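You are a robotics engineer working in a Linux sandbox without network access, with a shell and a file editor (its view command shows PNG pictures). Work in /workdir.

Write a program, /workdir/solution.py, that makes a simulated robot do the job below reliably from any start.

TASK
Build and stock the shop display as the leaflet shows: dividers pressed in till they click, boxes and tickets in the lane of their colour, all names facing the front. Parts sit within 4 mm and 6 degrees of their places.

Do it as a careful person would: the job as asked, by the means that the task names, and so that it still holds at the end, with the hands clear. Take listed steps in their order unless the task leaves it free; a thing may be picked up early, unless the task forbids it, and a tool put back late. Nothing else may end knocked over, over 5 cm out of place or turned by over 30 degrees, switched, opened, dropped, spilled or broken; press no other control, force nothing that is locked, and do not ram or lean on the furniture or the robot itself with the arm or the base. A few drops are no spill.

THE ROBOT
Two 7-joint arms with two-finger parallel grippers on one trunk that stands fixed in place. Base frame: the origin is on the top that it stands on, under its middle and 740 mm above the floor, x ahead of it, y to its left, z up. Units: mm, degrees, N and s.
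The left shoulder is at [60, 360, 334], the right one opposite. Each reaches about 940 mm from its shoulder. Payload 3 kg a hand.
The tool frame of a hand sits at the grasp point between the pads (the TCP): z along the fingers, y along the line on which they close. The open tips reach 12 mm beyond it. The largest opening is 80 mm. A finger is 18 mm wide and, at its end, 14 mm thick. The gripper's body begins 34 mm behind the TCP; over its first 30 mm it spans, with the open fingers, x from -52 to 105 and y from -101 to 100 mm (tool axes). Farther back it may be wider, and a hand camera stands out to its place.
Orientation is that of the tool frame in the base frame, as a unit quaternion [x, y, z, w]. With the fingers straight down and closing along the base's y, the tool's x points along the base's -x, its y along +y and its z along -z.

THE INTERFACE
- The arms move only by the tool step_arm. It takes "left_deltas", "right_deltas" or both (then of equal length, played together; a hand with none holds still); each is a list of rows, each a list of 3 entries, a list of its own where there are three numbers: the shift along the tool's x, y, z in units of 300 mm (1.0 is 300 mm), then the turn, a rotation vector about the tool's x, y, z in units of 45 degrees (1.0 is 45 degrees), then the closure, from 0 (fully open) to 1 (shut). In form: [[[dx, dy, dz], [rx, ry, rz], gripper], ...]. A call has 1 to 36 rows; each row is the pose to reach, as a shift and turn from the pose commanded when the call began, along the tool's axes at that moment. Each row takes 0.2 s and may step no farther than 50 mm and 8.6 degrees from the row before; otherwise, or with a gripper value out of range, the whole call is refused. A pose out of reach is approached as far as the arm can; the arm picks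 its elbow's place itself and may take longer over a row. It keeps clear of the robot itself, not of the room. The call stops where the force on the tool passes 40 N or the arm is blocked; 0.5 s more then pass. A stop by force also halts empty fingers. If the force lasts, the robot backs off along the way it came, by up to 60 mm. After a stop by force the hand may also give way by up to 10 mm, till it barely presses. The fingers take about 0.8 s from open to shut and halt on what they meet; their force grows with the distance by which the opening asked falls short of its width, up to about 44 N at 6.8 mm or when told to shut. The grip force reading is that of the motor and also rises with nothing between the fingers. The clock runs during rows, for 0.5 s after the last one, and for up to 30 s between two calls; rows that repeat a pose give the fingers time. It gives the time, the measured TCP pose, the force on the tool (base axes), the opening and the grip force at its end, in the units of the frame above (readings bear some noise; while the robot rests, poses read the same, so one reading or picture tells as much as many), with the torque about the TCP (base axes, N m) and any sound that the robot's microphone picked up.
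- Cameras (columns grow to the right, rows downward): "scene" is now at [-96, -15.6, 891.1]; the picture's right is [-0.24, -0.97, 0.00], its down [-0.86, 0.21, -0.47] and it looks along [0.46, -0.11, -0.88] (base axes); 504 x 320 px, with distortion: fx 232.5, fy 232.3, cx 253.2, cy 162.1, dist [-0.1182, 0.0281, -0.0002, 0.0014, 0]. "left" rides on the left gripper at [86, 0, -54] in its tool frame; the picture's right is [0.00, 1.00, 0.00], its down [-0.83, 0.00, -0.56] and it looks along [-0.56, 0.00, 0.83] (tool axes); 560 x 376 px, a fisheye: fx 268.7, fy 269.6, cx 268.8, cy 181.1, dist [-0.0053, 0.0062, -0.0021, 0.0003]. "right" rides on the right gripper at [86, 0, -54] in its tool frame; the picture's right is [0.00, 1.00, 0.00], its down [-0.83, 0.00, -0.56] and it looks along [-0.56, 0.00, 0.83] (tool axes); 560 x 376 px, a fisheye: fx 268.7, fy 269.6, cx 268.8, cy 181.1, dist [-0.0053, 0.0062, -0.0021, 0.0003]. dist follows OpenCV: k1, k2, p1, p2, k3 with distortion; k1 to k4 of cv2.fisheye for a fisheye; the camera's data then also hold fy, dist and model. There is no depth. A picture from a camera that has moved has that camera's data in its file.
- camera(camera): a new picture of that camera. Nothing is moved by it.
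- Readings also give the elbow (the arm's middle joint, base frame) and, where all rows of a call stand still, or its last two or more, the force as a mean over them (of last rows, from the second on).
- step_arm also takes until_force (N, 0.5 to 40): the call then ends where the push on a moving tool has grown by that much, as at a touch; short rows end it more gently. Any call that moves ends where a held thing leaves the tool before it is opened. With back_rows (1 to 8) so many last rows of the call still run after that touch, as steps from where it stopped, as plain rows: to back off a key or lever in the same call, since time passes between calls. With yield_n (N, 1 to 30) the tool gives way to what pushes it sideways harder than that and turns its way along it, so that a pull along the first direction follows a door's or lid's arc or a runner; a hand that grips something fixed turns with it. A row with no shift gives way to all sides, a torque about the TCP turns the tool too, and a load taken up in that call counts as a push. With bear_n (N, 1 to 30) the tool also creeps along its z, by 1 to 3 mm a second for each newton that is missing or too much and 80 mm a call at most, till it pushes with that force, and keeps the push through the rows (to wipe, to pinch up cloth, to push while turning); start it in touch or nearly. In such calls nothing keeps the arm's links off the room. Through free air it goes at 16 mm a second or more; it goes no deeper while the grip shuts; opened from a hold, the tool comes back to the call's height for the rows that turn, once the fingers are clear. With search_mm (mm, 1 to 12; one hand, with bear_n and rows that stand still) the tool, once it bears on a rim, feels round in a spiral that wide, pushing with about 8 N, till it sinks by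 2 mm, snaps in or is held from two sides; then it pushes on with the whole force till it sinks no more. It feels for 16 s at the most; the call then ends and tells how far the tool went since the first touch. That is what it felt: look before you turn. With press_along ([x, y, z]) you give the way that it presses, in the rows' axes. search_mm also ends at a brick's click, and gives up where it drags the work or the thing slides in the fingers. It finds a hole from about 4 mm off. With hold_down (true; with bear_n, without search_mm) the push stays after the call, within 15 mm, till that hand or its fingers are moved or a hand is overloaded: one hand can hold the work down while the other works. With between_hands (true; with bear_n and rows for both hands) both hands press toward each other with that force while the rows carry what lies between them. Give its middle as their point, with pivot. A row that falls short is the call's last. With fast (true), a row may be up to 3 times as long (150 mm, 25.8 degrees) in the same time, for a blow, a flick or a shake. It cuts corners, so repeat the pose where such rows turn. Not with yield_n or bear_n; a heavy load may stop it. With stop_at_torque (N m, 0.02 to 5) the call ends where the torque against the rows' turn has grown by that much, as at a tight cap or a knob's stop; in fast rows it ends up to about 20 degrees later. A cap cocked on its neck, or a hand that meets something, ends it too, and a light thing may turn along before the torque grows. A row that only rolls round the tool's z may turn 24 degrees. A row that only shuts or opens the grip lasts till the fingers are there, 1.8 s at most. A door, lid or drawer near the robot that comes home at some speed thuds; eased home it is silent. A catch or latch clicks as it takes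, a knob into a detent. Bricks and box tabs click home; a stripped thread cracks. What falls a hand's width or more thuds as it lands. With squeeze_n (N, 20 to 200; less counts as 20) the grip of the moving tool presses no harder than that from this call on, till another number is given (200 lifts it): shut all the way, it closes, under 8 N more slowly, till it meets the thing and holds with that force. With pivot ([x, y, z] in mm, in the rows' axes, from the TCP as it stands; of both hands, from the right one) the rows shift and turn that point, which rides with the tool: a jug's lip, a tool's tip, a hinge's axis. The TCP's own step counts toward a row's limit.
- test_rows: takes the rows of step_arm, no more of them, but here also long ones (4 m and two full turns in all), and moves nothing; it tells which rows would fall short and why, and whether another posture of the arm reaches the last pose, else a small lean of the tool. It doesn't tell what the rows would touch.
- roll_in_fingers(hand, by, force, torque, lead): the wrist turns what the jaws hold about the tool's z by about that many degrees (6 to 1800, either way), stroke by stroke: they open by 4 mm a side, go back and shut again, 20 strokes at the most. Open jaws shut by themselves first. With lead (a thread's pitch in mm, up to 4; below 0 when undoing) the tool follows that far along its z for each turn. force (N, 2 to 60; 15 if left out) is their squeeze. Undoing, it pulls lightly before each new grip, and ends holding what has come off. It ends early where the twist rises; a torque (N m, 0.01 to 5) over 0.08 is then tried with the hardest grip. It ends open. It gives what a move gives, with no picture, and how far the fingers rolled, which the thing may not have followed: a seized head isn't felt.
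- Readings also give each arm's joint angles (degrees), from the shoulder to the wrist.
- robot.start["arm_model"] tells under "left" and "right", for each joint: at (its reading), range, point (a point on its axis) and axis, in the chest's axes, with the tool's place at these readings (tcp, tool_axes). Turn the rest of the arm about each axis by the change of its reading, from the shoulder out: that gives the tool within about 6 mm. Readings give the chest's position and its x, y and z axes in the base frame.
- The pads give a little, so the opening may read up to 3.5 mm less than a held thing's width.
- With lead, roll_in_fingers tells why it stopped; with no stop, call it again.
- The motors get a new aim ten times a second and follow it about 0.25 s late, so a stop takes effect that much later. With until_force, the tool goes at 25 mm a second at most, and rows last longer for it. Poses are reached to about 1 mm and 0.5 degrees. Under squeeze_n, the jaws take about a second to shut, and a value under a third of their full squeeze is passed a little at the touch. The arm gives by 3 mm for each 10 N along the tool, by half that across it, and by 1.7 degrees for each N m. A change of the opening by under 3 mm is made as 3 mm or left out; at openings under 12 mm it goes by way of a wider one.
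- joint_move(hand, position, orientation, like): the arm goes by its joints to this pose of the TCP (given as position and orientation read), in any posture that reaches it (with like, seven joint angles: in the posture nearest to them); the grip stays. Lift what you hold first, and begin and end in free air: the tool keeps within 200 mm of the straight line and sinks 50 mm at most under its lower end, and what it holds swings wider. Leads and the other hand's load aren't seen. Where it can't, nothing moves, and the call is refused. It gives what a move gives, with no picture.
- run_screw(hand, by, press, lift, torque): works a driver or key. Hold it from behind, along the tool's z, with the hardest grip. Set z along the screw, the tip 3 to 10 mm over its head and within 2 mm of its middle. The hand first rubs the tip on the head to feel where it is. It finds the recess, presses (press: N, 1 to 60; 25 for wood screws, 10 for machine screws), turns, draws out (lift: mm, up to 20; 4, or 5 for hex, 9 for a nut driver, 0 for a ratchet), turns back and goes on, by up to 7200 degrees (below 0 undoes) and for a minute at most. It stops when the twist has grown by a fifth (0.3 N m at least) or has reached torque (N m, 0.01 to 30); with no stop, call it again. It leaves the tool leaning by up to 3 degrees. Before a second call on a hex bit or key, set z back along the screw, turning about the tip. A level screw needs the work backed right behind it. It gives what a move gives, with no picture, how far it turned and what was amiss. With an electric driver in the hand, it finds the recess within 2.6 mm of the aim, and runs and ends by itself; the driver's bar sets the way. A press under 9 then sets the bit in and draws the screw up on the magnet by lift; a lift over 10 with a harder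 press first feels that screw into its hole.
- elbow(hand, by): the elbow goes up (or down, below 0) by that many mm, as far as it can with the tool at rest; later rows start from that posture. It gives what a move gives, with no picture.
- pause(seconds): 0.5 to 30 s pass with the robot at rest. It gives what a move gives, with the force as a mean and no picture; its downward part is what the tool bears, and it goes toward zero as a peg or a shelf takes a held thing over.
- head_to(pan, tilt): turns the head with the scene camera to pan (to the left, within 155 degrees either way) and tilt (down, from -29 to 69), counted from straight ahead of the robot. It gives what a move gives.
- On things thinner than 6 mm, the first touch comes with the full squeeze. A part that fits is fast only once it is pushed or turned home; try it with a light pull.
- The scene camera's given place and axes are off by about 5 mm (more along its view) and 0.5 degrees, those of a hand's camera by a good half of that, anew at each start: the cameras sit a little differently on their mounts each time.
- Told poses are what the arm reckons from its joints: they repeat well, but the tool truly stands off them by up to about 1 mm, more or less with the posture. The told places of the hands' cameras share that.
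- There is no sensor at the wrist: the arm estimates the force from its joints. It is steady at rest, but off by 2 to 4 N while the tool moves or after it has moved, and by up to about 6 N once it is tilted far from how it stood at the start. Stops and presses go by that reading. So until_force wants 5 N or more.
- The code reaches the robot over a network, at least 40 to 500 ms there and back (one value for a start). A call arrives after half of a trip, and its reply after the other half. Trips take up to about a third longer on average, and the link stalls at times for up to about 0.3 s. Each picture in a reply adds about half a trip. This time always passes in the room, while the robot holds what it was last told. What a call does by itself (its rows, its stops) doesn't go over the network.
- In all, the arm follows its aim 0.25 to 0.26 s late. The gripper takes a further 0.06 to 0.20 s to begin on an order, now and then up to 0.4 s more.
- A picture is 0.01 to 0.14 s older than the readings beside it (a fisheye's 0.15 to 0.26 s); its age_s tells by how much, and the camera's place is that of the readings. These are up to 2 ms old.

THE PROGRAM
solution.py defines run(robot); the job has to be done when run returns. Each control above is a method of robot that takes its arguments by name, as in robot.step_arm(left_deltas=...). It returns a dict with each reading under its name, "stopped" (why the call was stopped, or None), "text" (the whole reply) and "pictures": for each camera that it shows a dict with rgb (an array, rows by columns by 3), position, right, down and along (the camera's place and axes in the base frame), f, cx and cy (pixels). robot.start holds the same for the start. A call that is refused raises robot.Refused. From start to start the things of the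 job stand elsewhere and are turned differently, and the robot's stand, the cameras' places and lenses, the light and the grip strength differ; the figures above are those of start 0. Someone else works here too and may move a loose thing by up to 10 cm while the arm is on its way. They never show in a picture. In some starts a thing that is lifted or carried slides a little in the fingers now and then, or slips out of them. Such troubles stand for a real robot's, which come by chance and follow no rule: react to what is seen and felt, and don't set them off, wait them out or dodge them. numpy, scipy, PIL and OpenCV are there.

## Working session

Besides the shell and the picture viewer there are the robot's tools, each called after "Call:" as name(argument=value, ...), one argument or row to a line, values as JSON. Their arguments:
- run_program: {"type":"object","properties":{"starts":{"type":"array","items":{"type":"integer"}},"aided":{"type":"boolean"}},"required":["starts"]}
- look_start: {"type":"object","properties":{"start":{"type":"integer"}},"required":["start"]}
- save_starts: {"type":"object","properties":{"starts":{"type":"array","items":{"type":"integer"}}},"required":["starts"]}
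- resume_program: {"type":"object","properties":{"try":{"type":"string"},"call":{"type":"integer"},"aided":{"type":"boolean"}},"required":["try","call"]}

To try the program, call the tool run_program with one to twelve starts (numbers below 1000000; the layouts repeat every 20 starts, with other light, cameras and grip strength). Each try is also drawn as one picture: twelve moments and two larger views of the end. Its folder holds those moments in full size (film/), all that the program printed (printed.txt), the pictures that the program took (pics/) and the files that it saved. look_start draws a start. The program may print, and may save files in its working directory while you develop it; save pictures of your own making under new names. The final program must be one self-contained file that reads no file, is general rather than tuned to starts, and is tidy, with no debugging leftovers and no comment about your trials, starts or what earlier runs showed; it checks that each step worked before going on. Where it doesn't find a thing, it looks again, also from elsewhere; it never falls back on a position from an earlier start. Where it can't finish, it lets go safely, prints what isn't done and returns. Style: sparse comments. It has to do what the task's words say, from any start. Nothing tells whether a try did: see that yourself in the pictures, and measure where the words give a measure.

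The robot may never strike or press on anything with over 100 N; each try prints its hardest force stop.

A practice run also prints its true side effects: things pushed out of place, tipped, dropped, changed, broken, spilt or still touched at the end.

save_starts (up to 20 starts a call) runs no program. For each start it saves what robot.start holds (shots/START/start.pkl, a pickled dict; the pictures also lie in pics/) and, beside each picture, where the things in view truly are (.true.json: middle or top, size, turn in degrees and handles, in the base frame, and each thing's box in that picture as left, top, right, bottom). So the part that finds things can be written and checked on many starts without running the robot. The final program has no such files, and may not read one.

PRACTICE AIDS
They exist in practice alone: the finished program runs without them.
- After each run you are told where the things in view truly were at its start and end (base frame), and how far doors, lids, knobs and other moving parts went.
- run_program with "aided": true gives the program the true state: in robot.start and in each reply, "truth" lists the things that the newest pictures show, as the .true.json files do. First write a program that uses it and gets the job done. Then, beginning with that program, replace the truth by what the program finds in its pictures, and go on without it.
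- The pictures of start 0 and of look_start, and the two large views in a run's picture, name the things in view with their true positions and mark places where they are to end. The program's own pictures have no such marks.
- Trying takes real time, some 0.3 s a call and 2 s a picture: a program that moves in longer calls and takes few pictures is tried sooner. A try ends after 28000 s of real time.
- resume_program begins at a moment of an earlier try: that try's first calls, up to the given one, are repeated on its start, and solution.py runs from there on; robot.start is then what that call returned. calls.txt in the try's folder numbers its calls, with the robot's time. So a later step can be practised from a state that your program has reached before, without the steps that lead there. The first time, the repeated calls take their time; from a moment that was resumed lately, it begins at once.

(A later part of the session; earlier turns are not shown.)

```bash
cd /workdir; ls; wc -l src/*; cat dev/build.sh
```

```text
__pycache__
dev
pics
runs
shots
solution.py
src
start0
  236 src/a_geometry.py
  444 src/b_vision.py
  146 src/c_arm.py
  292 src/d_plan.py
  501 src/e_job.py
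   65 src/zz_dev.py
 1684 total
#!/bin/bash
# build.sh [final]
cd /workdir
if [ "$1" = final ]; then cat src/[a-y]_*.py > solution.py; else cat src/[a-y]_*.py $1 src/zz_dev.py > solution.py; fi
python -m py_compile solution.py && wc -l solution.py
```

```bash
cd /workdir; cat src/a_geometry.py src/b_vision.py
```

```text
"""Builds and stocks the shop display: dividers, rail, boxes, back panel, tickets."""
from contextlib import suppress
from dataclasses import dataclass, replace
from functools import lru_cache
from itertools import islice, product

import cv2
import numpy as np
from scipy.ndimage import gaussian_filter1d
from scipy.spatial.transform import Rotation

X, Y, Z = np.eye(3)
DOWN = np.diag([-1.0, 1.0, -1.0])


class Trouble(Exception):
    """A step did not work; the caller looks again and retries."""


class Blocked(Trouble):
    """A move was not begun."""


# ---------------------------------------------------------------- geometry

def rot(v):
    return cv2.Rodrigues(np.radians(np.asarray(v, float)))[0]


def rotvec(R):
    return Rotation.from_matrix(R[:3, :3]).as_rotvec(degrees=True)


def pose(t=(0, 0, 0), R=np.eye(3)):
    T = np.eye(4)
    T[:3, :3], T[:3, 3] = R, t
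    return T


def inv(T):
    return pose(-T[:3, :3].T @ T[:3, 3], T[:3, :3].T)


def carry(T, points):
    return np.asarray(points, float) @ T[:3, :3].T + T[:3, 3]


def shifted(T, d):
    return pose(T[:3, 3] + d, T[:3, :3])


def at_height(T, z):
    return shifted(T, Z * (z - T[2, 3]))


def backed(T, distance):
    return shifted(T, -distance * T[:3, 2])


def raised(tool, distance):
    """The tool, drawn up along the plane of its pads."""
    return shifted(tool, distance * unit(Z - tool[2, 1] * tool[:3, 1]))


def twist(v, about=np.zeros(3)):
    """Shift by v[:3] and turn by v[3:] about a point."""
    R = rot(v[3:])
    return pose(about + v[:3] - R @ about, R)


def unit(v):
    return v / (np.linalg.norm(v, axis=-1, keepdims=True) + 1e-9)


def angle(a, b):
    return np.degrees(np.arccos(np.clip(unit(a) @ unit(b), -1, 1)))


def heading(T):
    return np.degrees(np.arctan2(-T[0, 1], T[1, 1]))


def grid(*axes):
    return np.stack(np.meshgrid(*axes, indexing='ij'), -1).reshape(-1, len(axes))


def spread(lo, hi, step):
    return np.linspace(lo, hi, max(2, int(np.ceil((hi - lo) / step)) + 1))


class Prism:
    """A convex, anticlockwise (x, z) outline drawn out along y."""

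    def __init__(self, outline, y0, y1):
        y0, y1 = sorted((y0, y1))
        p = np.array(outline, float)
        n = len(p)
        self.corners = np.array([(x, y, z) for y in (y0, y1) for x, z in p])
        side = np.roll(p, -1, 0) - p
        self.normals = np.r_[unit(np.c_[side[:, 1], np.zeros(n), -side[:, 0]]), [-Y, Y]]
        self.offsets = np.r_[(self.normals[:n] * self.corners[:n]).sum(1), -y0, y1]
        self.edges = [e for i in range(n) for e in (
            (i, (i + 1) % n, i, n), (n + i, n + (i + 1) % n, i, n + 1), (i, n + i, i, (i - 1) % n))]


def block(x0, x1, y0, y1, z0, z1):
    (x0, x1), (z0, z1) = sorted((x0, x1)), sorted((z0, z1))
    return Prism([(x0, z0), (x1, z0), (x1, z1), (x0, z1)], y0, y1)


def drum(radius, y0, y1):
    turns = np.arange(16) * np.pi / 8
    return Prism(radius * np.c_[np.cos(turns), np.sin(turns)], y0, y1)


class Shape:
    """A union of prisms, with sample points on its edges."""

    def __init__(self, prisms, step=None):
        self.prisms = prisms
        corners = np.concatenate([p.corners for p in prisms])
        self.lo, self.hi = corners.min(0), corners.max(0)
        self.middle, self.radius = (self.lo + self.hi) / 2, np.linalg.norm(self.hi - self.lo) / 2
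        self.corners = grid(*zip(self.lo, self.hi))
        if step:
            self.sample_edges(step)

    def distance(self, points):
        return np.min([(points @ p.normals.T - p.offsets).max(-1) for p in self.prisms], 0)

    def sample_edges(self, step):
        rows = []
        for p in self.prisms:
            for a, b, f, g in p.edges:
                a, b = p.corners[a], p.corners[b]
                n = max(2, int(np.linalg.norm(b - a) / step))
                rows += [(a + (b - a) * (k + 0.5) / n, unit(b - a), p.normals[f], p.normals[g])
                         for k in range(n)]
        at, along, f, g = np.array(rows).transpose(1, 0, 2)
        t = (np.arange(24) + 0.5) * np.pi / 12
        ring = np.cos(t)[:, None, None] * f + np.sin(t)[:, None, None] * np.cross(along, f)
        buried = (self.distance(at + 0.2 * ring) < 0).sum(0)
        keep = (buried != 12) & (buried < 24)
        self.at, self.along, self.faces = at[keep], along[keep], np.stack([f, g])[:, keep]
        self.convex = buried[keep] < 12

    def hides(self, eye, points):
        d = points - eye
        near = 1 - 0.4 / np.linalg.norm(d, axis=1)
        hidden = np.zeros(len(points), bool)
        if not (np.linalg.norm(np.cross(unit(d), self.middle - eye), axis=1) < self.radius).any():
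            return hidden
        for p in self.prisms:
            rate = d @ p.normals.T + 1e-9
            t = (p.offsets - 0.05 - p.normals @ eye) / rate
            enter = np.where(rate < 0, t, -np.inf).max(1)
            leave = np.where(rate > 0, t, np.inf).min(1)
            hidden |= (enter < leave) & (enter < near) & (leave > 0)
        return hidden


# The kit. A part's x runs to its back, y to the left, z up from its foot.
LANES = {'teal': 54.0, 'orange': 0.0, 'purple': -54.0}
SLOTS = (81.0, 27.0, -27.0, -81.0)
BOARD = 9.0


def notched(height):
    cuts = [-91] + [y + s * 2.5 for y in sorted(SLOTS) for s in (-1, 1)] + [91]
    return [block(-2, 2, -91, 91, 14.3, height)] + [
        block(-2, 2, a, b, 0, 14.3) for a, b in zip(cuts[::2], cuts[1::2])]


def lane(y):
    return [block(-39.2, -6.2, y - 23.6, y + 23.6, 9, 21), block(-6.2, 39.2, y - 24.5, y + 24.5, 9, 44.4),
            block(-6.2, 1.6, y - 21.6, y + 21.6, 44.4, 50)]


BASE = Shape(
    [block(-62, 62, -96, 96, 0, 9)] + [b for y in LANES.values() for b in lane(y)]
    + [block(-39.2, 39.2, s * 84.6, s * 91, 9, 21) for s in (1, -1)]
    + [block(s * 53, s * 58, y - 2.8, y + 2.8, 9, 17) for s in (1, -1) for y in SLOTS], 4)
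DIVIDER = Shape(
    [Prism([(-39.5, 0), (39.5, 0), (39.5, 60), (34.6, 66), (-35.8, 41.8), (-39.5, 35.5)], -2, 2),
     block(-44.5, -39.5, -2, 2, 0, 14), block(39.5, 44.5, -2, 2, 0, 14),
     block(-52, -44.5, -2, 2, 0, 25.2), block(44.5, 52, -2, 2, 0, 38.5)], 2)
RAIL = Shape(notched(34) + [b for y in LANES.values() for b in (
    block(-9, -6, y - 23.5, y + 23.5, 0, 14), block(-6, -2, y - 23.5, y + 23.5, 0, 3))], 2.5)
FRAMED_RAIL = Shape(RAIL.prisms + [block(x, x + 3, -95, 95, 0, 4) for x in (-13, 3)]
                    + [block(-10, 3, y, y + 3, 0, 4) for y in (-95, 92)], 2.5)
PANEL = Shape(notched(152), 3)
BOX = Shape([block(-12.75, 12.75, -22.75, 22.75, 0, 71.8)], 2)
TICKET = Shape([block(-1.5, 1.5, -20, 20, 0, 38)], 1.5)
SHAPES = {
    'base': BASE, 'divider': DIVIDER, 'rail': RAIL, 'panel': PANEL, 'box': BOX, 'ticket': TICKET,
    'divider holder': Shape([block(a * 22, a * 38, b * 3, b * 7.4, 0, 14) for a in (1, -1) for b in (1, -1)], 2),
    'ticket holder': Shape([block(a * 2.4, a * 6.5, -18.6, 18.6, 0, 11.7) for a in (1, -1)], 1.5),
    'panel holder': Shape([block(a * 3, a * 8, b * 46, b * 64, 0, 14) for a in (1, -1) for b in (1, -1)], 2),
    # The kit's board and the shop's furniture, seen from the base.
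    'board': Shape([block(-140, 140, -400, 400, -9, -1)], 10),
    'furniture': Shape([Prism([(155, -9), (400, -9), (400, 265), (355, 265)], 40, 600),
                        block(235, 400, -640, -60, -9, 160), block(-400, 600, -700, -640, -9, 900)], 20),
    'column': Shape([drum(106, 0, 480)], 40),
    'unseen': Shape([block(-150, 150, 140, 440, 0, 75), block(-150, 150, -440, -140, 0, 70),
                     block(85, 130, -440, -165, 0, 155)], 20),
    'pole': Shape([block(-60, 65, -60, 60, 0, 900)], 20)}

# The hand, in the tool's frame.
BODY = [(-19, 19, 101, -64, -34), (-25, 25, 101, -100, -64), (-52, -19, 25, -82, -42), (74, 105, 16, -86, -47),
        (25, 74, 8, -98, -68), (-45, 45, 45, -220, -100)]
MOUNT = pose((86.2, 0, -54.5), np.array([[0, -0.8269, -0.5624], [1, 0, 0], [0, -0.5624, 0.8269]]))


def fingers(opening, grow=0.0):
    return [block(-x - grow, x + grow, s * (opening / 2 + y0 - grow), s * (opening / 2 + y1 + grow),
                  z0 - grow, z1 + grow)
            for s in (1, -1) for x, y0, y1, z0, z1 in (
                (9, 0, 14, -6, 12), (10, 6, 21, -14, -6), (10.5, 8, 27, -34, -14))]


@lru_cache(None)
def hand(opening):
    body = [block(x0 - 3, x1 + 3, -y - 3, y + 3, z0, z1 + 3) for x0, x1, y, z0, z1 in BODY]
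    return Shape(body + fingers(opening), 6)


def hand_turn(yaw, tilt=0.0):
    """Fingers down, turned by yaw; a positive tilt lifts the camera's side."""
    return rot(Z * yaw) @ rot(Y * tilt) @ DOWN


def aimed(target, yaw, down, distance):
    """The tool pose whose camera looks at the target."""
    R = hand_turn(yaw, down - 55.8)
    return pose(np.asarray(target) - R @ (distance * MOUNT[:3, 2] + MOUNT[:3, 3]), R)


class Thing:
    def __init__(self, kind, T, colour=None, shape=None):
        self.kind, self.shape, self.pose = kind, shape or SHAPES[kind], T
        self.colour = colour or kind
        self.quality = self.seen = self.evidence = self.inside = self.plain = 0.0
        self.placed = False

    def at(self, T):
        return Thing(self.kind, T, self.colour, self.shape)

    @property
    def middle(self):
        return carry(self.pose, self.shape.middle)

    @property
    def upright(self):
        return self.pose[2, 2] > 0.985

    @property
    def flat(self):
        return np.abs(self.pose[2, :3]).max() > 0.9995

    @property
    def heights(self):
        z = carry(self.pose, self.shape.at)[:, 2]
        return z.min(), z.max()

    def distance(self, points):
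        return self.shape.distance(carry(inv(self.pose), points))

    def __str__(self):
        return self.kind if self.colour == self.kind else f'{self.colour} {self.kind}'


# ---------------------------------------------------------------- pictures

def ramp(x, lo, hi):
    return np.clip((x - lo) / (hi - lo), 0, 1)


def sample(image, uv):
    flat = np.ascontiguousarray(uv, np.float32).reshape(-1, 2)
    padded = np.resize(flat, (len(flat) // 1024 + 1, 1024, 2))
    out = cv2.remap(image, padded, None, cv2.INTER_LINEAR)
    return out.reshape(-1, *image.shape[2:])[:len(flat)].reshape(uv.shape[:-1] + image.shape[2:])


class View:
    def __init__(self, picture, arm=None):
        self.arm, self.rgb = arm, picture['rgb']
        axes = np.array([picture['right'], picture['down'], picture['along']]).T
        self.told = pose(picture['position'], Rotation.from_matrix(axes).as_matrix())
        self.focal = np.array([picture['f'], picture['fy']])
        self.centre = np.array([picture['cx'], picture['cy']])
        self.dist, self.fisheye = picture['dist'], picture['model'] == 'fisheye'
        soft = cv2.GaussianBlur(self.rgb.astype(np.float32), (0, 0), 0.7)
        self.tone = np.log(soft + 40)
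        r, g, b = np.log(soft + 4).transpose(2, 0, 1)
        self.hue = np.dstack([r - g, b - g, (r + g + b) / 3])
        self.open = np.pad(np.ones(np.subtract(r.shape, 10), np.float32), 5)
        self.maps = {}
        if arm:
            rows, columns = np.indices(r.shape)
            palm = [block(-19, 20, y, y + 20, -64, -33) for y in range(-100, 100, 20)]
            self.open *= np.hypot(columns - self.centre[0], rows - self.centre[1]) < 280
            self.open *= 1 - self.cover(palm + fingers(arm.opening, 1.0), arm.tool, 2)

    def camera(self):
        return self.told @ self.arm.mount_error if self.arm else self.told

    def lens(self, p):
        k = self.dist
        r = np.hypot(p[..., 0], p[..., 1]) + 1e-9
        if self.fisheye:
            t = np.minimum(np.arctan2(r, p[..., 2]), 1.6)
            bent = t * np.polyval([k[3], k[2], k[1], k[0], 1], t * t)
        else:
            t = r / np.maximum(p[..., 2], 1)
            bent = t * np.polyval([k[4], k[1], k[0], 1], t * t)
        return p[..., :2] * (bent / r)[..., None] * self.focal + self.centre

    def project(self, points):
        return self.lens(carry(inv(self.camera()), points))

    def cover(self, prisms, T, grow):
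        mask = np.zeros(self.open.shape, np.uint8)
        t = np.linspace(0, 1, 9)[:, None, None]
        for p in prisms:
            a, b = p.corners[np.array(p.edges)[:, :2].T]
            uv = self.project(carry(T, (a + t * (b - a)).reshape(-1, 3)))
            cv2.fillConvexPoly(mask, cv2.convexHull(np.round(uv).astype(np.int32)), 1)
        return cv2.dilate(mask, np.ones((2 * grow + 1,) * 2, np.uint8))

    def shows(self, points, others):
        seen = sample(self.open, self.project(points)) > 0.99
        for thing in others:
            back = inv(thing.pose)
            seen &= ~thing.shape.hides(carry(back, self.camera()[:3, 3]), carry(back, points))
        return seen

    def wood(self):
        if self.arm and self.arm.wood is not None:
            return self.arm.wood
        return np.median(self.hue[self.open > 0, :2], 0) + (0.18, -0.3)

    def likeness(self, colour):
        """How much each pixel looks like that colour, judged against the board's wood."""
        if colour not in self.maps:
            u, v = (self.hue[..., :2] - self.wood()).transpose(2, 0, 1)
            light = self.hue[..., 2]
            if colour == 'wood':
                like = ramp(-np.hypot(u, v), -0.16, -0.1)
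            elif colour == 'header':
                like = ramp(u, 0.3, 0.6) * ramp(v, 0.1, 0.25)
            elif colour == 'teal':
                like = ramp(-u, 0.42, 0.6)
            elif colour == 'orange':
                like = ramp(u - v, 0.25, 0.45) * ramp(-v, 0.05, 0.2)
            elif colour == 'purple':
                like = ramp(v + 0.5 * u, 0.45, 0.62) * ramp(v - u, 0.25, 0.4)
            elif colour == 'panel':
                like = ramp(u + 0.4 * v, 0.02, 0.1) * ramp(v, 0.13, 0.22) * ramp(u - v, -0.5, -0.38)
            else:
                around = cv2.morphologyEx(light, cv2.MORPH_CLOSE, np.ones((35, 35), np.uint8))
                dull = ramp(-np.hypot(u + 0.15, v - 0.3), -0.5, -0.35)
                if colour == 'rail':
                    grey = ramp(-np.hypot(u + 0.2, v - 0.37), -0.16, -0.09) * ramp(u + v, 0.07, 0.13)
                    like = np.maximum(grey, ramp(around - light, 0.3, 0.7) * dull)
                else:
                    like = (ramp(v - 0.5 * u, 0.09, 0.18) * ramp(-np.abs(u + 0.45 * v), -0.13, -0.07)
                            * ramp(light - around, -0.9, -0.6) * dull)
            self.maps[colour] = like.astype(np.float32)
        return self.maps[colour]

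    def votes(self, colour, others):
        """For or against a part of that colour at each pixel; neither where a known thing accounts for it."""
        like = np.maximum(self.likeness(colour), self.likeness('header') * (colour == 'panel'))
        like = cv2.morphologyEx(like, cv2.MORPH_CLOSE, np.ones((9, 9), np.uint8))
        pro, con = like * self.open, (1 - like) * self.open
        for thing in others:
            con *= 1 - self.cover(thing.shape.prisms, thing.pose, 1)
            if colour in LANES and thing.kind == 'base':
                pro *= 1 - self.cover(lane(LANES[colour]), thing.pose, 2)
< truncated lines 381-405 >
...-reach, reach + 0.1, 0.5)
        self.across = self.uv[:, None] + self.steps[:, None] * self.normal[:, None]
        strip = sum(sample(view.tone, self.across + s * along[:, None]) for s in (-1.5, 0, 1.5)) / 3
        self.strength = np.linalg.norm(np.gradient(strip, 0.5, axis=1), axis=2) * sample(view.open, self.across)

    def response(self, colour):
        response = self.strength / (self.strength + 0.08)
        if colour != 'base':
            like = self.view.likeness(colour)
            step = 1.5 * self.normal[:, None]
            leaving = sample(like, self.across - step) - sample(like, self.across + step)
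            response = response + 0.7 * self.outline[:, None] * leaving
        return response

    def nearest(self, within):
        """The offset of the strongest edge nearby, and its weight."""
        s = self.strength
        peak = (s[:, 1:-1] >= s[:, 2:]) & (s[:, 1:-1] > s[:, :-2])
        score = peak * s[:, 1:-1] * np.exp(-0.5 * (self.steps[1:-1] / (0.6 * within)) ** 2)
        j, i = score.argmax(1) + 1, np.arange(len(s))
        a, b, c = s[i, j - 1], s[i, j], s[i, j + 1]
        offset = self.steps[j] + np.clip(0.25 * (a - c) / (a - 2 * b + c - 1e-9), -0.5, 0.5)
        return offset, peak.any(1) * ramp(b, 0.02, 0.12) * np.minimum(self.length, 1)

    def rates(self, T, moves, camera=False):
        """Pixels that each edge shifts by, for each small move of the thing or the camera."""
        back = inv(self.view.camera())
        return np.array([((self.view.lens(carry(inv(M) @ back @ T if camera else back @ T @ M, self.at))
                           - self.uv) * self.normal).sum(1) for M in moves]).T


def best_offset(rates, response):
    rng = np.random.default_rng(0)
    best, rows = np.zeros((1, rates.shape[1])), np.arange(len(rates))
    for scale, blur in ((1.0, 4.0), (0.4, 2.5), (0.15, 1.2), (0.06, 0.7)):
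        x = np.r_[best, best[rng.integers(len(best), size=1000)] + scale * rng.normal(size=(1000, best.shape[1]))]
        column = np.clip(np.round(2 * x @ rates.T).astype(int) + response.shape[1] // 2, 0, response.shape[1] - 1)
        score = gaussian_filter1d(response, blur, axis=1)[rows, column].mean(1) - 0.003 * (x ** 2).sum(1)
        best = x[np.argsort(-score)[:12]]
    return best[0]


def fit(thing, views, others, freedom, searches=1, calibrate=None):
    """Moves a copy of the thing onto the edges in the views. Each row of freedom is a likely twist."""
    freedom = np.diag(freedom) if np.ndim(freedom) == 1 else freedom
    thing = thing.at(thing.pose)
    moves = [twist(0.1 * row) for row in freedom]
    mounting = np.diag([3, 3, 3, 0.4, 0.4, 0.4])
    drift = np.zeros(len(moves) + (6 if calibrate else 0))
    for within in [None] * searches + [2.5, 1.8, 1.3, 1.3]:
        edges = [Edges(view, thing, others, 3 if within else 28) for view in views]
        edges = [e for e in edges if len(e.at)]
        if sum(len(e.at) for e in edges) < 12:
            return thing
        rates = 10 * np.concatenate([e.rates(thing.pose, moves) for e in edges])
        if calibrate:
            rates = np.c_[rates, 10 * np.concatenate(
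                [e.rates(thing.pose, [twist(0.1 * row) for row in mounting], True) for e in edges])]
        if within:
            offset, weight = np.concatenate([e.nearest(within) for e in edges], axis=1)
            x = np.zeros(len(drift))
            for _ in range(6):
                w = weight / (1 + ((offset - rates @ x) / (0.5 * within)) ** 2) ** 2
                x = np.linalg.solve(rates.T @ (rates * w[:, None]) + np.eye(len(x)), rates.T @ (w * offset) - drift)
        else:
            every = len(rates) // 700 + 1
            x = best_offset(rates[::every], np.concatenate([e.response(thing.colour) for e in edges])[::every])
        drift += x
        thing.pose = thing.pose @ twist(x[:len(moves)] @ freedom)
        if calibrate:
            calibrate.mount_error = calibrate.mount_error @ twist(x[len(moves):] @ mounting)
    length = np.concatenate([np.minimum(e.length, 1) for e in edges])
    outline = length * np.concatenate([e.outline for e in edges])
    hit = (np.abs(offset - rates @ x) < 1.0) * ramp(weight / (length + 1e-9), 0, 0.3)
    thing.seen = outline.sum()
    thing.quality = hit @ outline / (thing.seen + 5)
    thing.evidence = (hit - 0.4) @ length
    if thing.kind != 'base':
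        inside = np.concatenate([sample(e.view.likeness(thing.colour), e.uv - 2 * e.normal) for e in edges])
        thing.inside = inside @ outline / (thing.seen + 1e-9)
        thing.quality *= ramp(thing.inside, 0, 0.45)
    return thing


def standing(kind, colour, views, others, lo, hi, count):
    """Upright poses on the board where the views agree on the thing's colour, and not around it."""
    shape, cell = SHAPES[kind], 2.0
    levels = shape.hi[2] * np.array([0.3, 0.6, 0.9])
    xs, ys = (np.arange(lo[k], hi[k], cell) for k in (0, 1))
    points = grid(xs, ys, BOARD + levels)
    votes, counts = 0, 0
    for view in views:
        free = view.open.copy()
        for thing in others:
            free *= 1 - view.cover(thing.shape.prisms, thing.pose, 1)
        both = sample(np.dstack([free * (2 * view.likeness(colour) - 1), free]), view.project(points))
        votes, counts = votes + both[:, 0], counts + both[:, 1]
    votes = (votes / (counts + 0.7)).reshape(len(xs), len(ys), -1).astype(np.float32)
    rest = pose(-shape.middle * (1, 1, 0))
    half = int(np.linalg.norm((shape.hi - shape.lo)[:2]) / 2 / cell) + 6
    span = cell * np.arange(-half, half + 1)
    gap = shape.distance(carry(inv(rest), grid(span, span, levels))).reshape(len(span), len(span), -1)
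    inner, rim = ramp(-gap, -1, 0.5), (gap > 4) & (gap < 10)
    kernel = (inner / inner.sum() - 0.6 * rim / rim.sum()).astype(np.float32)
    yaws = np.arange(0, 360 if kind == 'divider' else 180, 180 // (half + 4))
    scores = []
    for yaw in yaws:
        turned = cv2.warpAffine(kernel, cv2.getRotationMatrix2D((half, half), int(yaw), 1), kernel.shape[:2])
        turned = turned.reshape(kernel.shape)
        scores.append(sum(cv2.filter2D(votes[..., k], -1, turned[..., k], borderType=cv2.BORDER_REPLICATE)
                          for k in range(len(levels))))
    best, turn = np.max(scores, 0), yaws[np.argmax(scores, 0)]
    found = []
    while len(found) < count and best.max() > 0.28:
        i, j = np.unravel_index(best.argmax(), best.shape)
        found.append(Thing(kind, pose((xs[i], ys[j], BOARD), rot(Z * turn[i, j])) @ rest, colour))
        cv2.circle(best, (int(j), int(i)), 10, -1, -1)
    return found


def skin(shape):
    """Points on the faces of a shape's bounds, with normals as long as the area that each stands for."""
    size = shape.hi - shape.lo
    step = np.sqrt(size @ np.roll(size, 1) / 45)
    points, normals = [], []
    for (k, axis), sign in product(enumerate((X, Y, Z)), (-1, 1)):
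        cells = np.where(axis, 1, np.ceil(size / step))
        at = shape.lo + (grid(*map(np.arange, cells)) + 0.5) * size / cells
        at = at[shape.distance(at) < 3] + sign * axis * size / 2
        points += list(at - shape.middle)
        normals += [sign * axis * size.prod() / size[k] / cells.prod()] * len(at)
    return np.array(points), np.array(normals)


def tumbled(kind, colour, views, others, furniture, lo, hi, count):
    """Poses, any way up, in which the thing's outline covers most of its colour and little else."""
    shape, rng = SHAPES[kind], np.random.default_rng(0)
    at, normals = skin(shape)
    maps = [view.votes(colour, others) for view in views]

    def score(turns, middles):
        R = turns.as_matrix().transpose(0, 2, 1)
        middles[:, 2] = np.maximum(middles[:, 2], -(at @ R)[..., 2].min(1))
        points = at @ R + middles[:, None]
        return sum((np.maximum((unit(view.camera()[:3, 3] - points) * (normals @ R)).sum(-1), 0)
                    * sample(votes, view.project(points))).sum(1) for view, votes in zip(views, maps))

    seeds = grid(np.arange(lo[0], hi[0], 5), np.arange(lo[1], hi[1], 5), np.arange(3, 100, 7))
    agreed = np.mean([sample(cv2.blur(votes, (9, 9)), view.project(seeds)) for view, votes in zip(views, maps)], 0)
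    seeds, agreed = seeds[agreed > 0.2], (agreed - seeds[:, 2] / 1000)[agreed > 0.2]
    agreed[np.any([thing.distance(seeds) < 0 for thing in others + furniture], 0)] = 0
    found = []
    while len(found) < count and agreed.max(initial=0) > 0.2:
        seed = seeds[agreed.argmax()]
        turns = Rotation.from_quat(rng.normal(size=(3000, 4)))
        turns = Rotation.concatenate([turns[:1500], Rotation.from_rotvec(rng.uniform(0, 7, (1500, 1)) * Z)
                                      * Rotation.create_group('O')[rng.integers(24, size=1500)]])
        middles = seed + rng.normal(size=(3000, 3)) * (0.35 * shape.radius, 0.35 * shape.radius, 5)
        for keep, scale in ((80, 1), (50, 0.8), (30, 0.6), (20, 0.4), (10, 0.25), (5, 0.15)):
            best = np.resize(np.argsort(-score(turns, middles))[:keep], 1000)
            noise = scale * rng.normal(size=(2, 1000, 3)) * (np.arange(1000) >= keep)[:, None]
            turns = Rotation.from_rotvec(8 / shape.radius * noise[0]) * turns[best]
            middles = middles[best] + 5 * noise[1]
        k = score(turns, middles).argmax()
        found.append(Thing(kind, pose(middles[k], turns[k].as_matrix()) @ pose(-shape.middle), colour))
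        agreed[(found[-1].distance(seeds) < 10) | (np.linalg.norm(seeds - seed, axis=1) < 25)] = 0
    return found


STANDING = {'box': [4, 4, 0.7, 0.5, 0.5, 8], 'ticket': [3, 3, 0.7, 0.7, 3, 6], 'divider': [4, 3, 0.7, 2, 0.3, 3],
            'rail': [3, 5, 0.7, 0.3, 1, 2], 'panel': [4, 5, 0.7, 0.3, 3, 2]}
# Printed patches: face (front is -1), half width, bottom, top.
PATCHES = {'box': [(-1, 19.5, 24, 51), (1, 18.5, 5, 28)], 'ticket': [(-1, 16, 21.5, 35)],
           'panel': [(-1, 91, 112, 152)]}


def twists_about(point, axes, sizes):
    """Shifts along and turns about three axes through a point."""
    rows = np.diag(np.asarray(sizes, float)).reshape(6, 2, 3) @ axes.T
    rows[:, 0] -= np.cross(np.radians(rows[:, 1]), point)
    return rows.reshape(6, 6)


def looseness(thing):
    """The twists by which a thing at rest may be off its supposed pose."""
    if thing.upright:
        return np.diag(STANDING[thing.kind])
    sizes = [4, 4, 0.7, 0.5, 0.5, 5] if thing.flat else [4, 4, 3, 4, 4, 5]
    return twists_about(thing.shape.middle, thing.pose[:3, :3].T, sizes)


def flips(thing):
    return [thing.pose @ twist(np.r_[0, 0, 0, v], thing.shape.middle) for v in (0 * Z, 180 * X, 180 * Z, 180 * Y)]


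def laid_flat(thing):
    """The thing as it would rest on its lowest face, on the board or the table."""
    axes = thing.pose[:3, :3].T
    up = max(np.r_[axes, -axes], key=lambda axis: axis[2])
    thing = thing.at(twist(np.r_[0, 0, 0, unit(np.cross(up, Z)) * angle(up, Z)], thing.middle) @ thing.pose)
    low = thing.heights[0]
    return thing.at(shifted(thing.pose, Z * (BOARD * (low > BOARD / 2) - low)))


def read_print(thing, views, others):
    """Turns a symmetric thing the way its print shows; also tells how plain that is."""
    shape = thing.shape
    x, y, z = grid([-1, 1], spread(3 - shape.hi[1], shape.hi[1] - 3, 3), spread(2, shape.hi[2] - 2, 1.5)).T
    points = np.c_[x * shape.hi[0], y, z]
    inked = np.any([(x == f) & (np.abs(y) < w) & (z > z0) & (z < z1) for f, w, z0, z1 in PATCHES[thing.kind]], 0)
    poses = flips(thing)
    scores = np.array([0.15 * T[2, 2] for T in poses])
    for view in views:
        ink = view.likeness('header') if thing.kind == 'panel' else 1 - view.likeness(thing.colour)
        sharp = ramp(shape.hi[1] / np.linalg.norm(view.camera()[:3, 3] - thing.middle), 0.05, 0.07)
        for k, T in enumerate(poses):
            at = carry(T, points)
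            square = x * (unit(view.camera()[:3, 3] - at) @ T[:3, 0])
            weight = ramp(square, 0.15, 0.5) * view.shows(at, others) * (at[:, 2] > BOARD + 13 * thing.upright)
            scores[k] += sharp * (weight * inked) @ (2 * sample(ink, view.project(at)) - 1) / inked.sum()
    best = scores.argmax()
    rivals = [k for k, T in enumerate(poses) if k != best and (T[2, 2] > 0 or not thing.upright)]
    thing.pose = poses[best]
    return (scores[best] - scores[rivals].max()) / 2


def settle(guess, views, others):
    """Fits a thing from a rough pose, whichever way round; plain tells how sure that is."""
    kind = guess.kind
    ways = [guess.pose] if kind in PATCHES else flips(guess)[::2 if guess.upright else 1]
    shapes = [RAIL, FRAMED_RAIL] if kind == 'rail' and guess.upright else [SHAPES[kind]]
    fits = [max((fit(Thing(kind, T, guess.colour, shape), views, others, looseness(guess), 2) for shape in shapes),
                key=lambda t: t.evidence) for T in ways]
    best, *rest = sorted(fits, key=lambda t: -t.evidence)
    flat = laid_flat(best)
    if not guess.upright and np.linalg.norm(flat.middle - best.middle) < 4 and np.abs(best.pose[2, :3]).max() > 0.99:
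        flat = fit(flat, views, others, looseness(flat) / 2)
        best = flat if flat.evidence > 0.85 * best.evidence else best
    if rest:
        best.plain = 1 - rest[0].evidence / max(best.evidence, 1)
    return best


def sift(found, others, count):
    """The best fits that are clear of each other and of known things."""
    kept = []
    for thing in sorted(found, key=lambda t: -t.quality):
        core = carry(thing.pose, (thing.shape.at + thing.shape.middle) / 2)
        if thing.quality > 0.5 and all((other.distance(core) < 0).mean() < 0.05 for other in others + kept):
            kept.append(thing)
    return kept[:count]


def detect(kind, colour, views, others, furniture, lo, hi, count):
    found = [settle(guess, views, others) for guess in standing(kind, colour, views, others, lo, hi, count + 3)]
    sure = [thing for thing in sift(found, others + furniture, count) if thing.quality > 0.75]
    if len(sure) < count:
        found += [settle(guess, views, others + sure)
                  for guess in tumbled(kind, colour, views, others + sure, furniture, lo, hi, count - len(sure) + 2)]
    return sift(found, others + furniture, count)


def spot_base(view):
    """The base's rough pose, from its three coloured lanes."""
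    places = grid(np.arange(150, 600, 4), np.arange(-350, 350, 4), [BOARD])
    best = (0.6, None)
    for yaw in range(-45, 46, 5):
        R = rot(Z * yaw)
        shares = []
        for colour, lane in LANES.items():
            tops = np.array([(x, lane + y, 21 if x < -6 else 44) for x in (-35, -20, 5, 20, 35) for y in (-18, 0, 18)])
            shares.append(sample(view.likeness(colour), view.project(places[:, None] + tops @ R.T)).mean(1))
        score = np.mean(shares, 0) * (np.min(shares, 0) > 0.4) - abs(yaw) / 1000
        if score.max() > best[0]:
            best = score.max(), pose(places[score > score.max() - 0.03].mean(0), R)
    return best[1]
```

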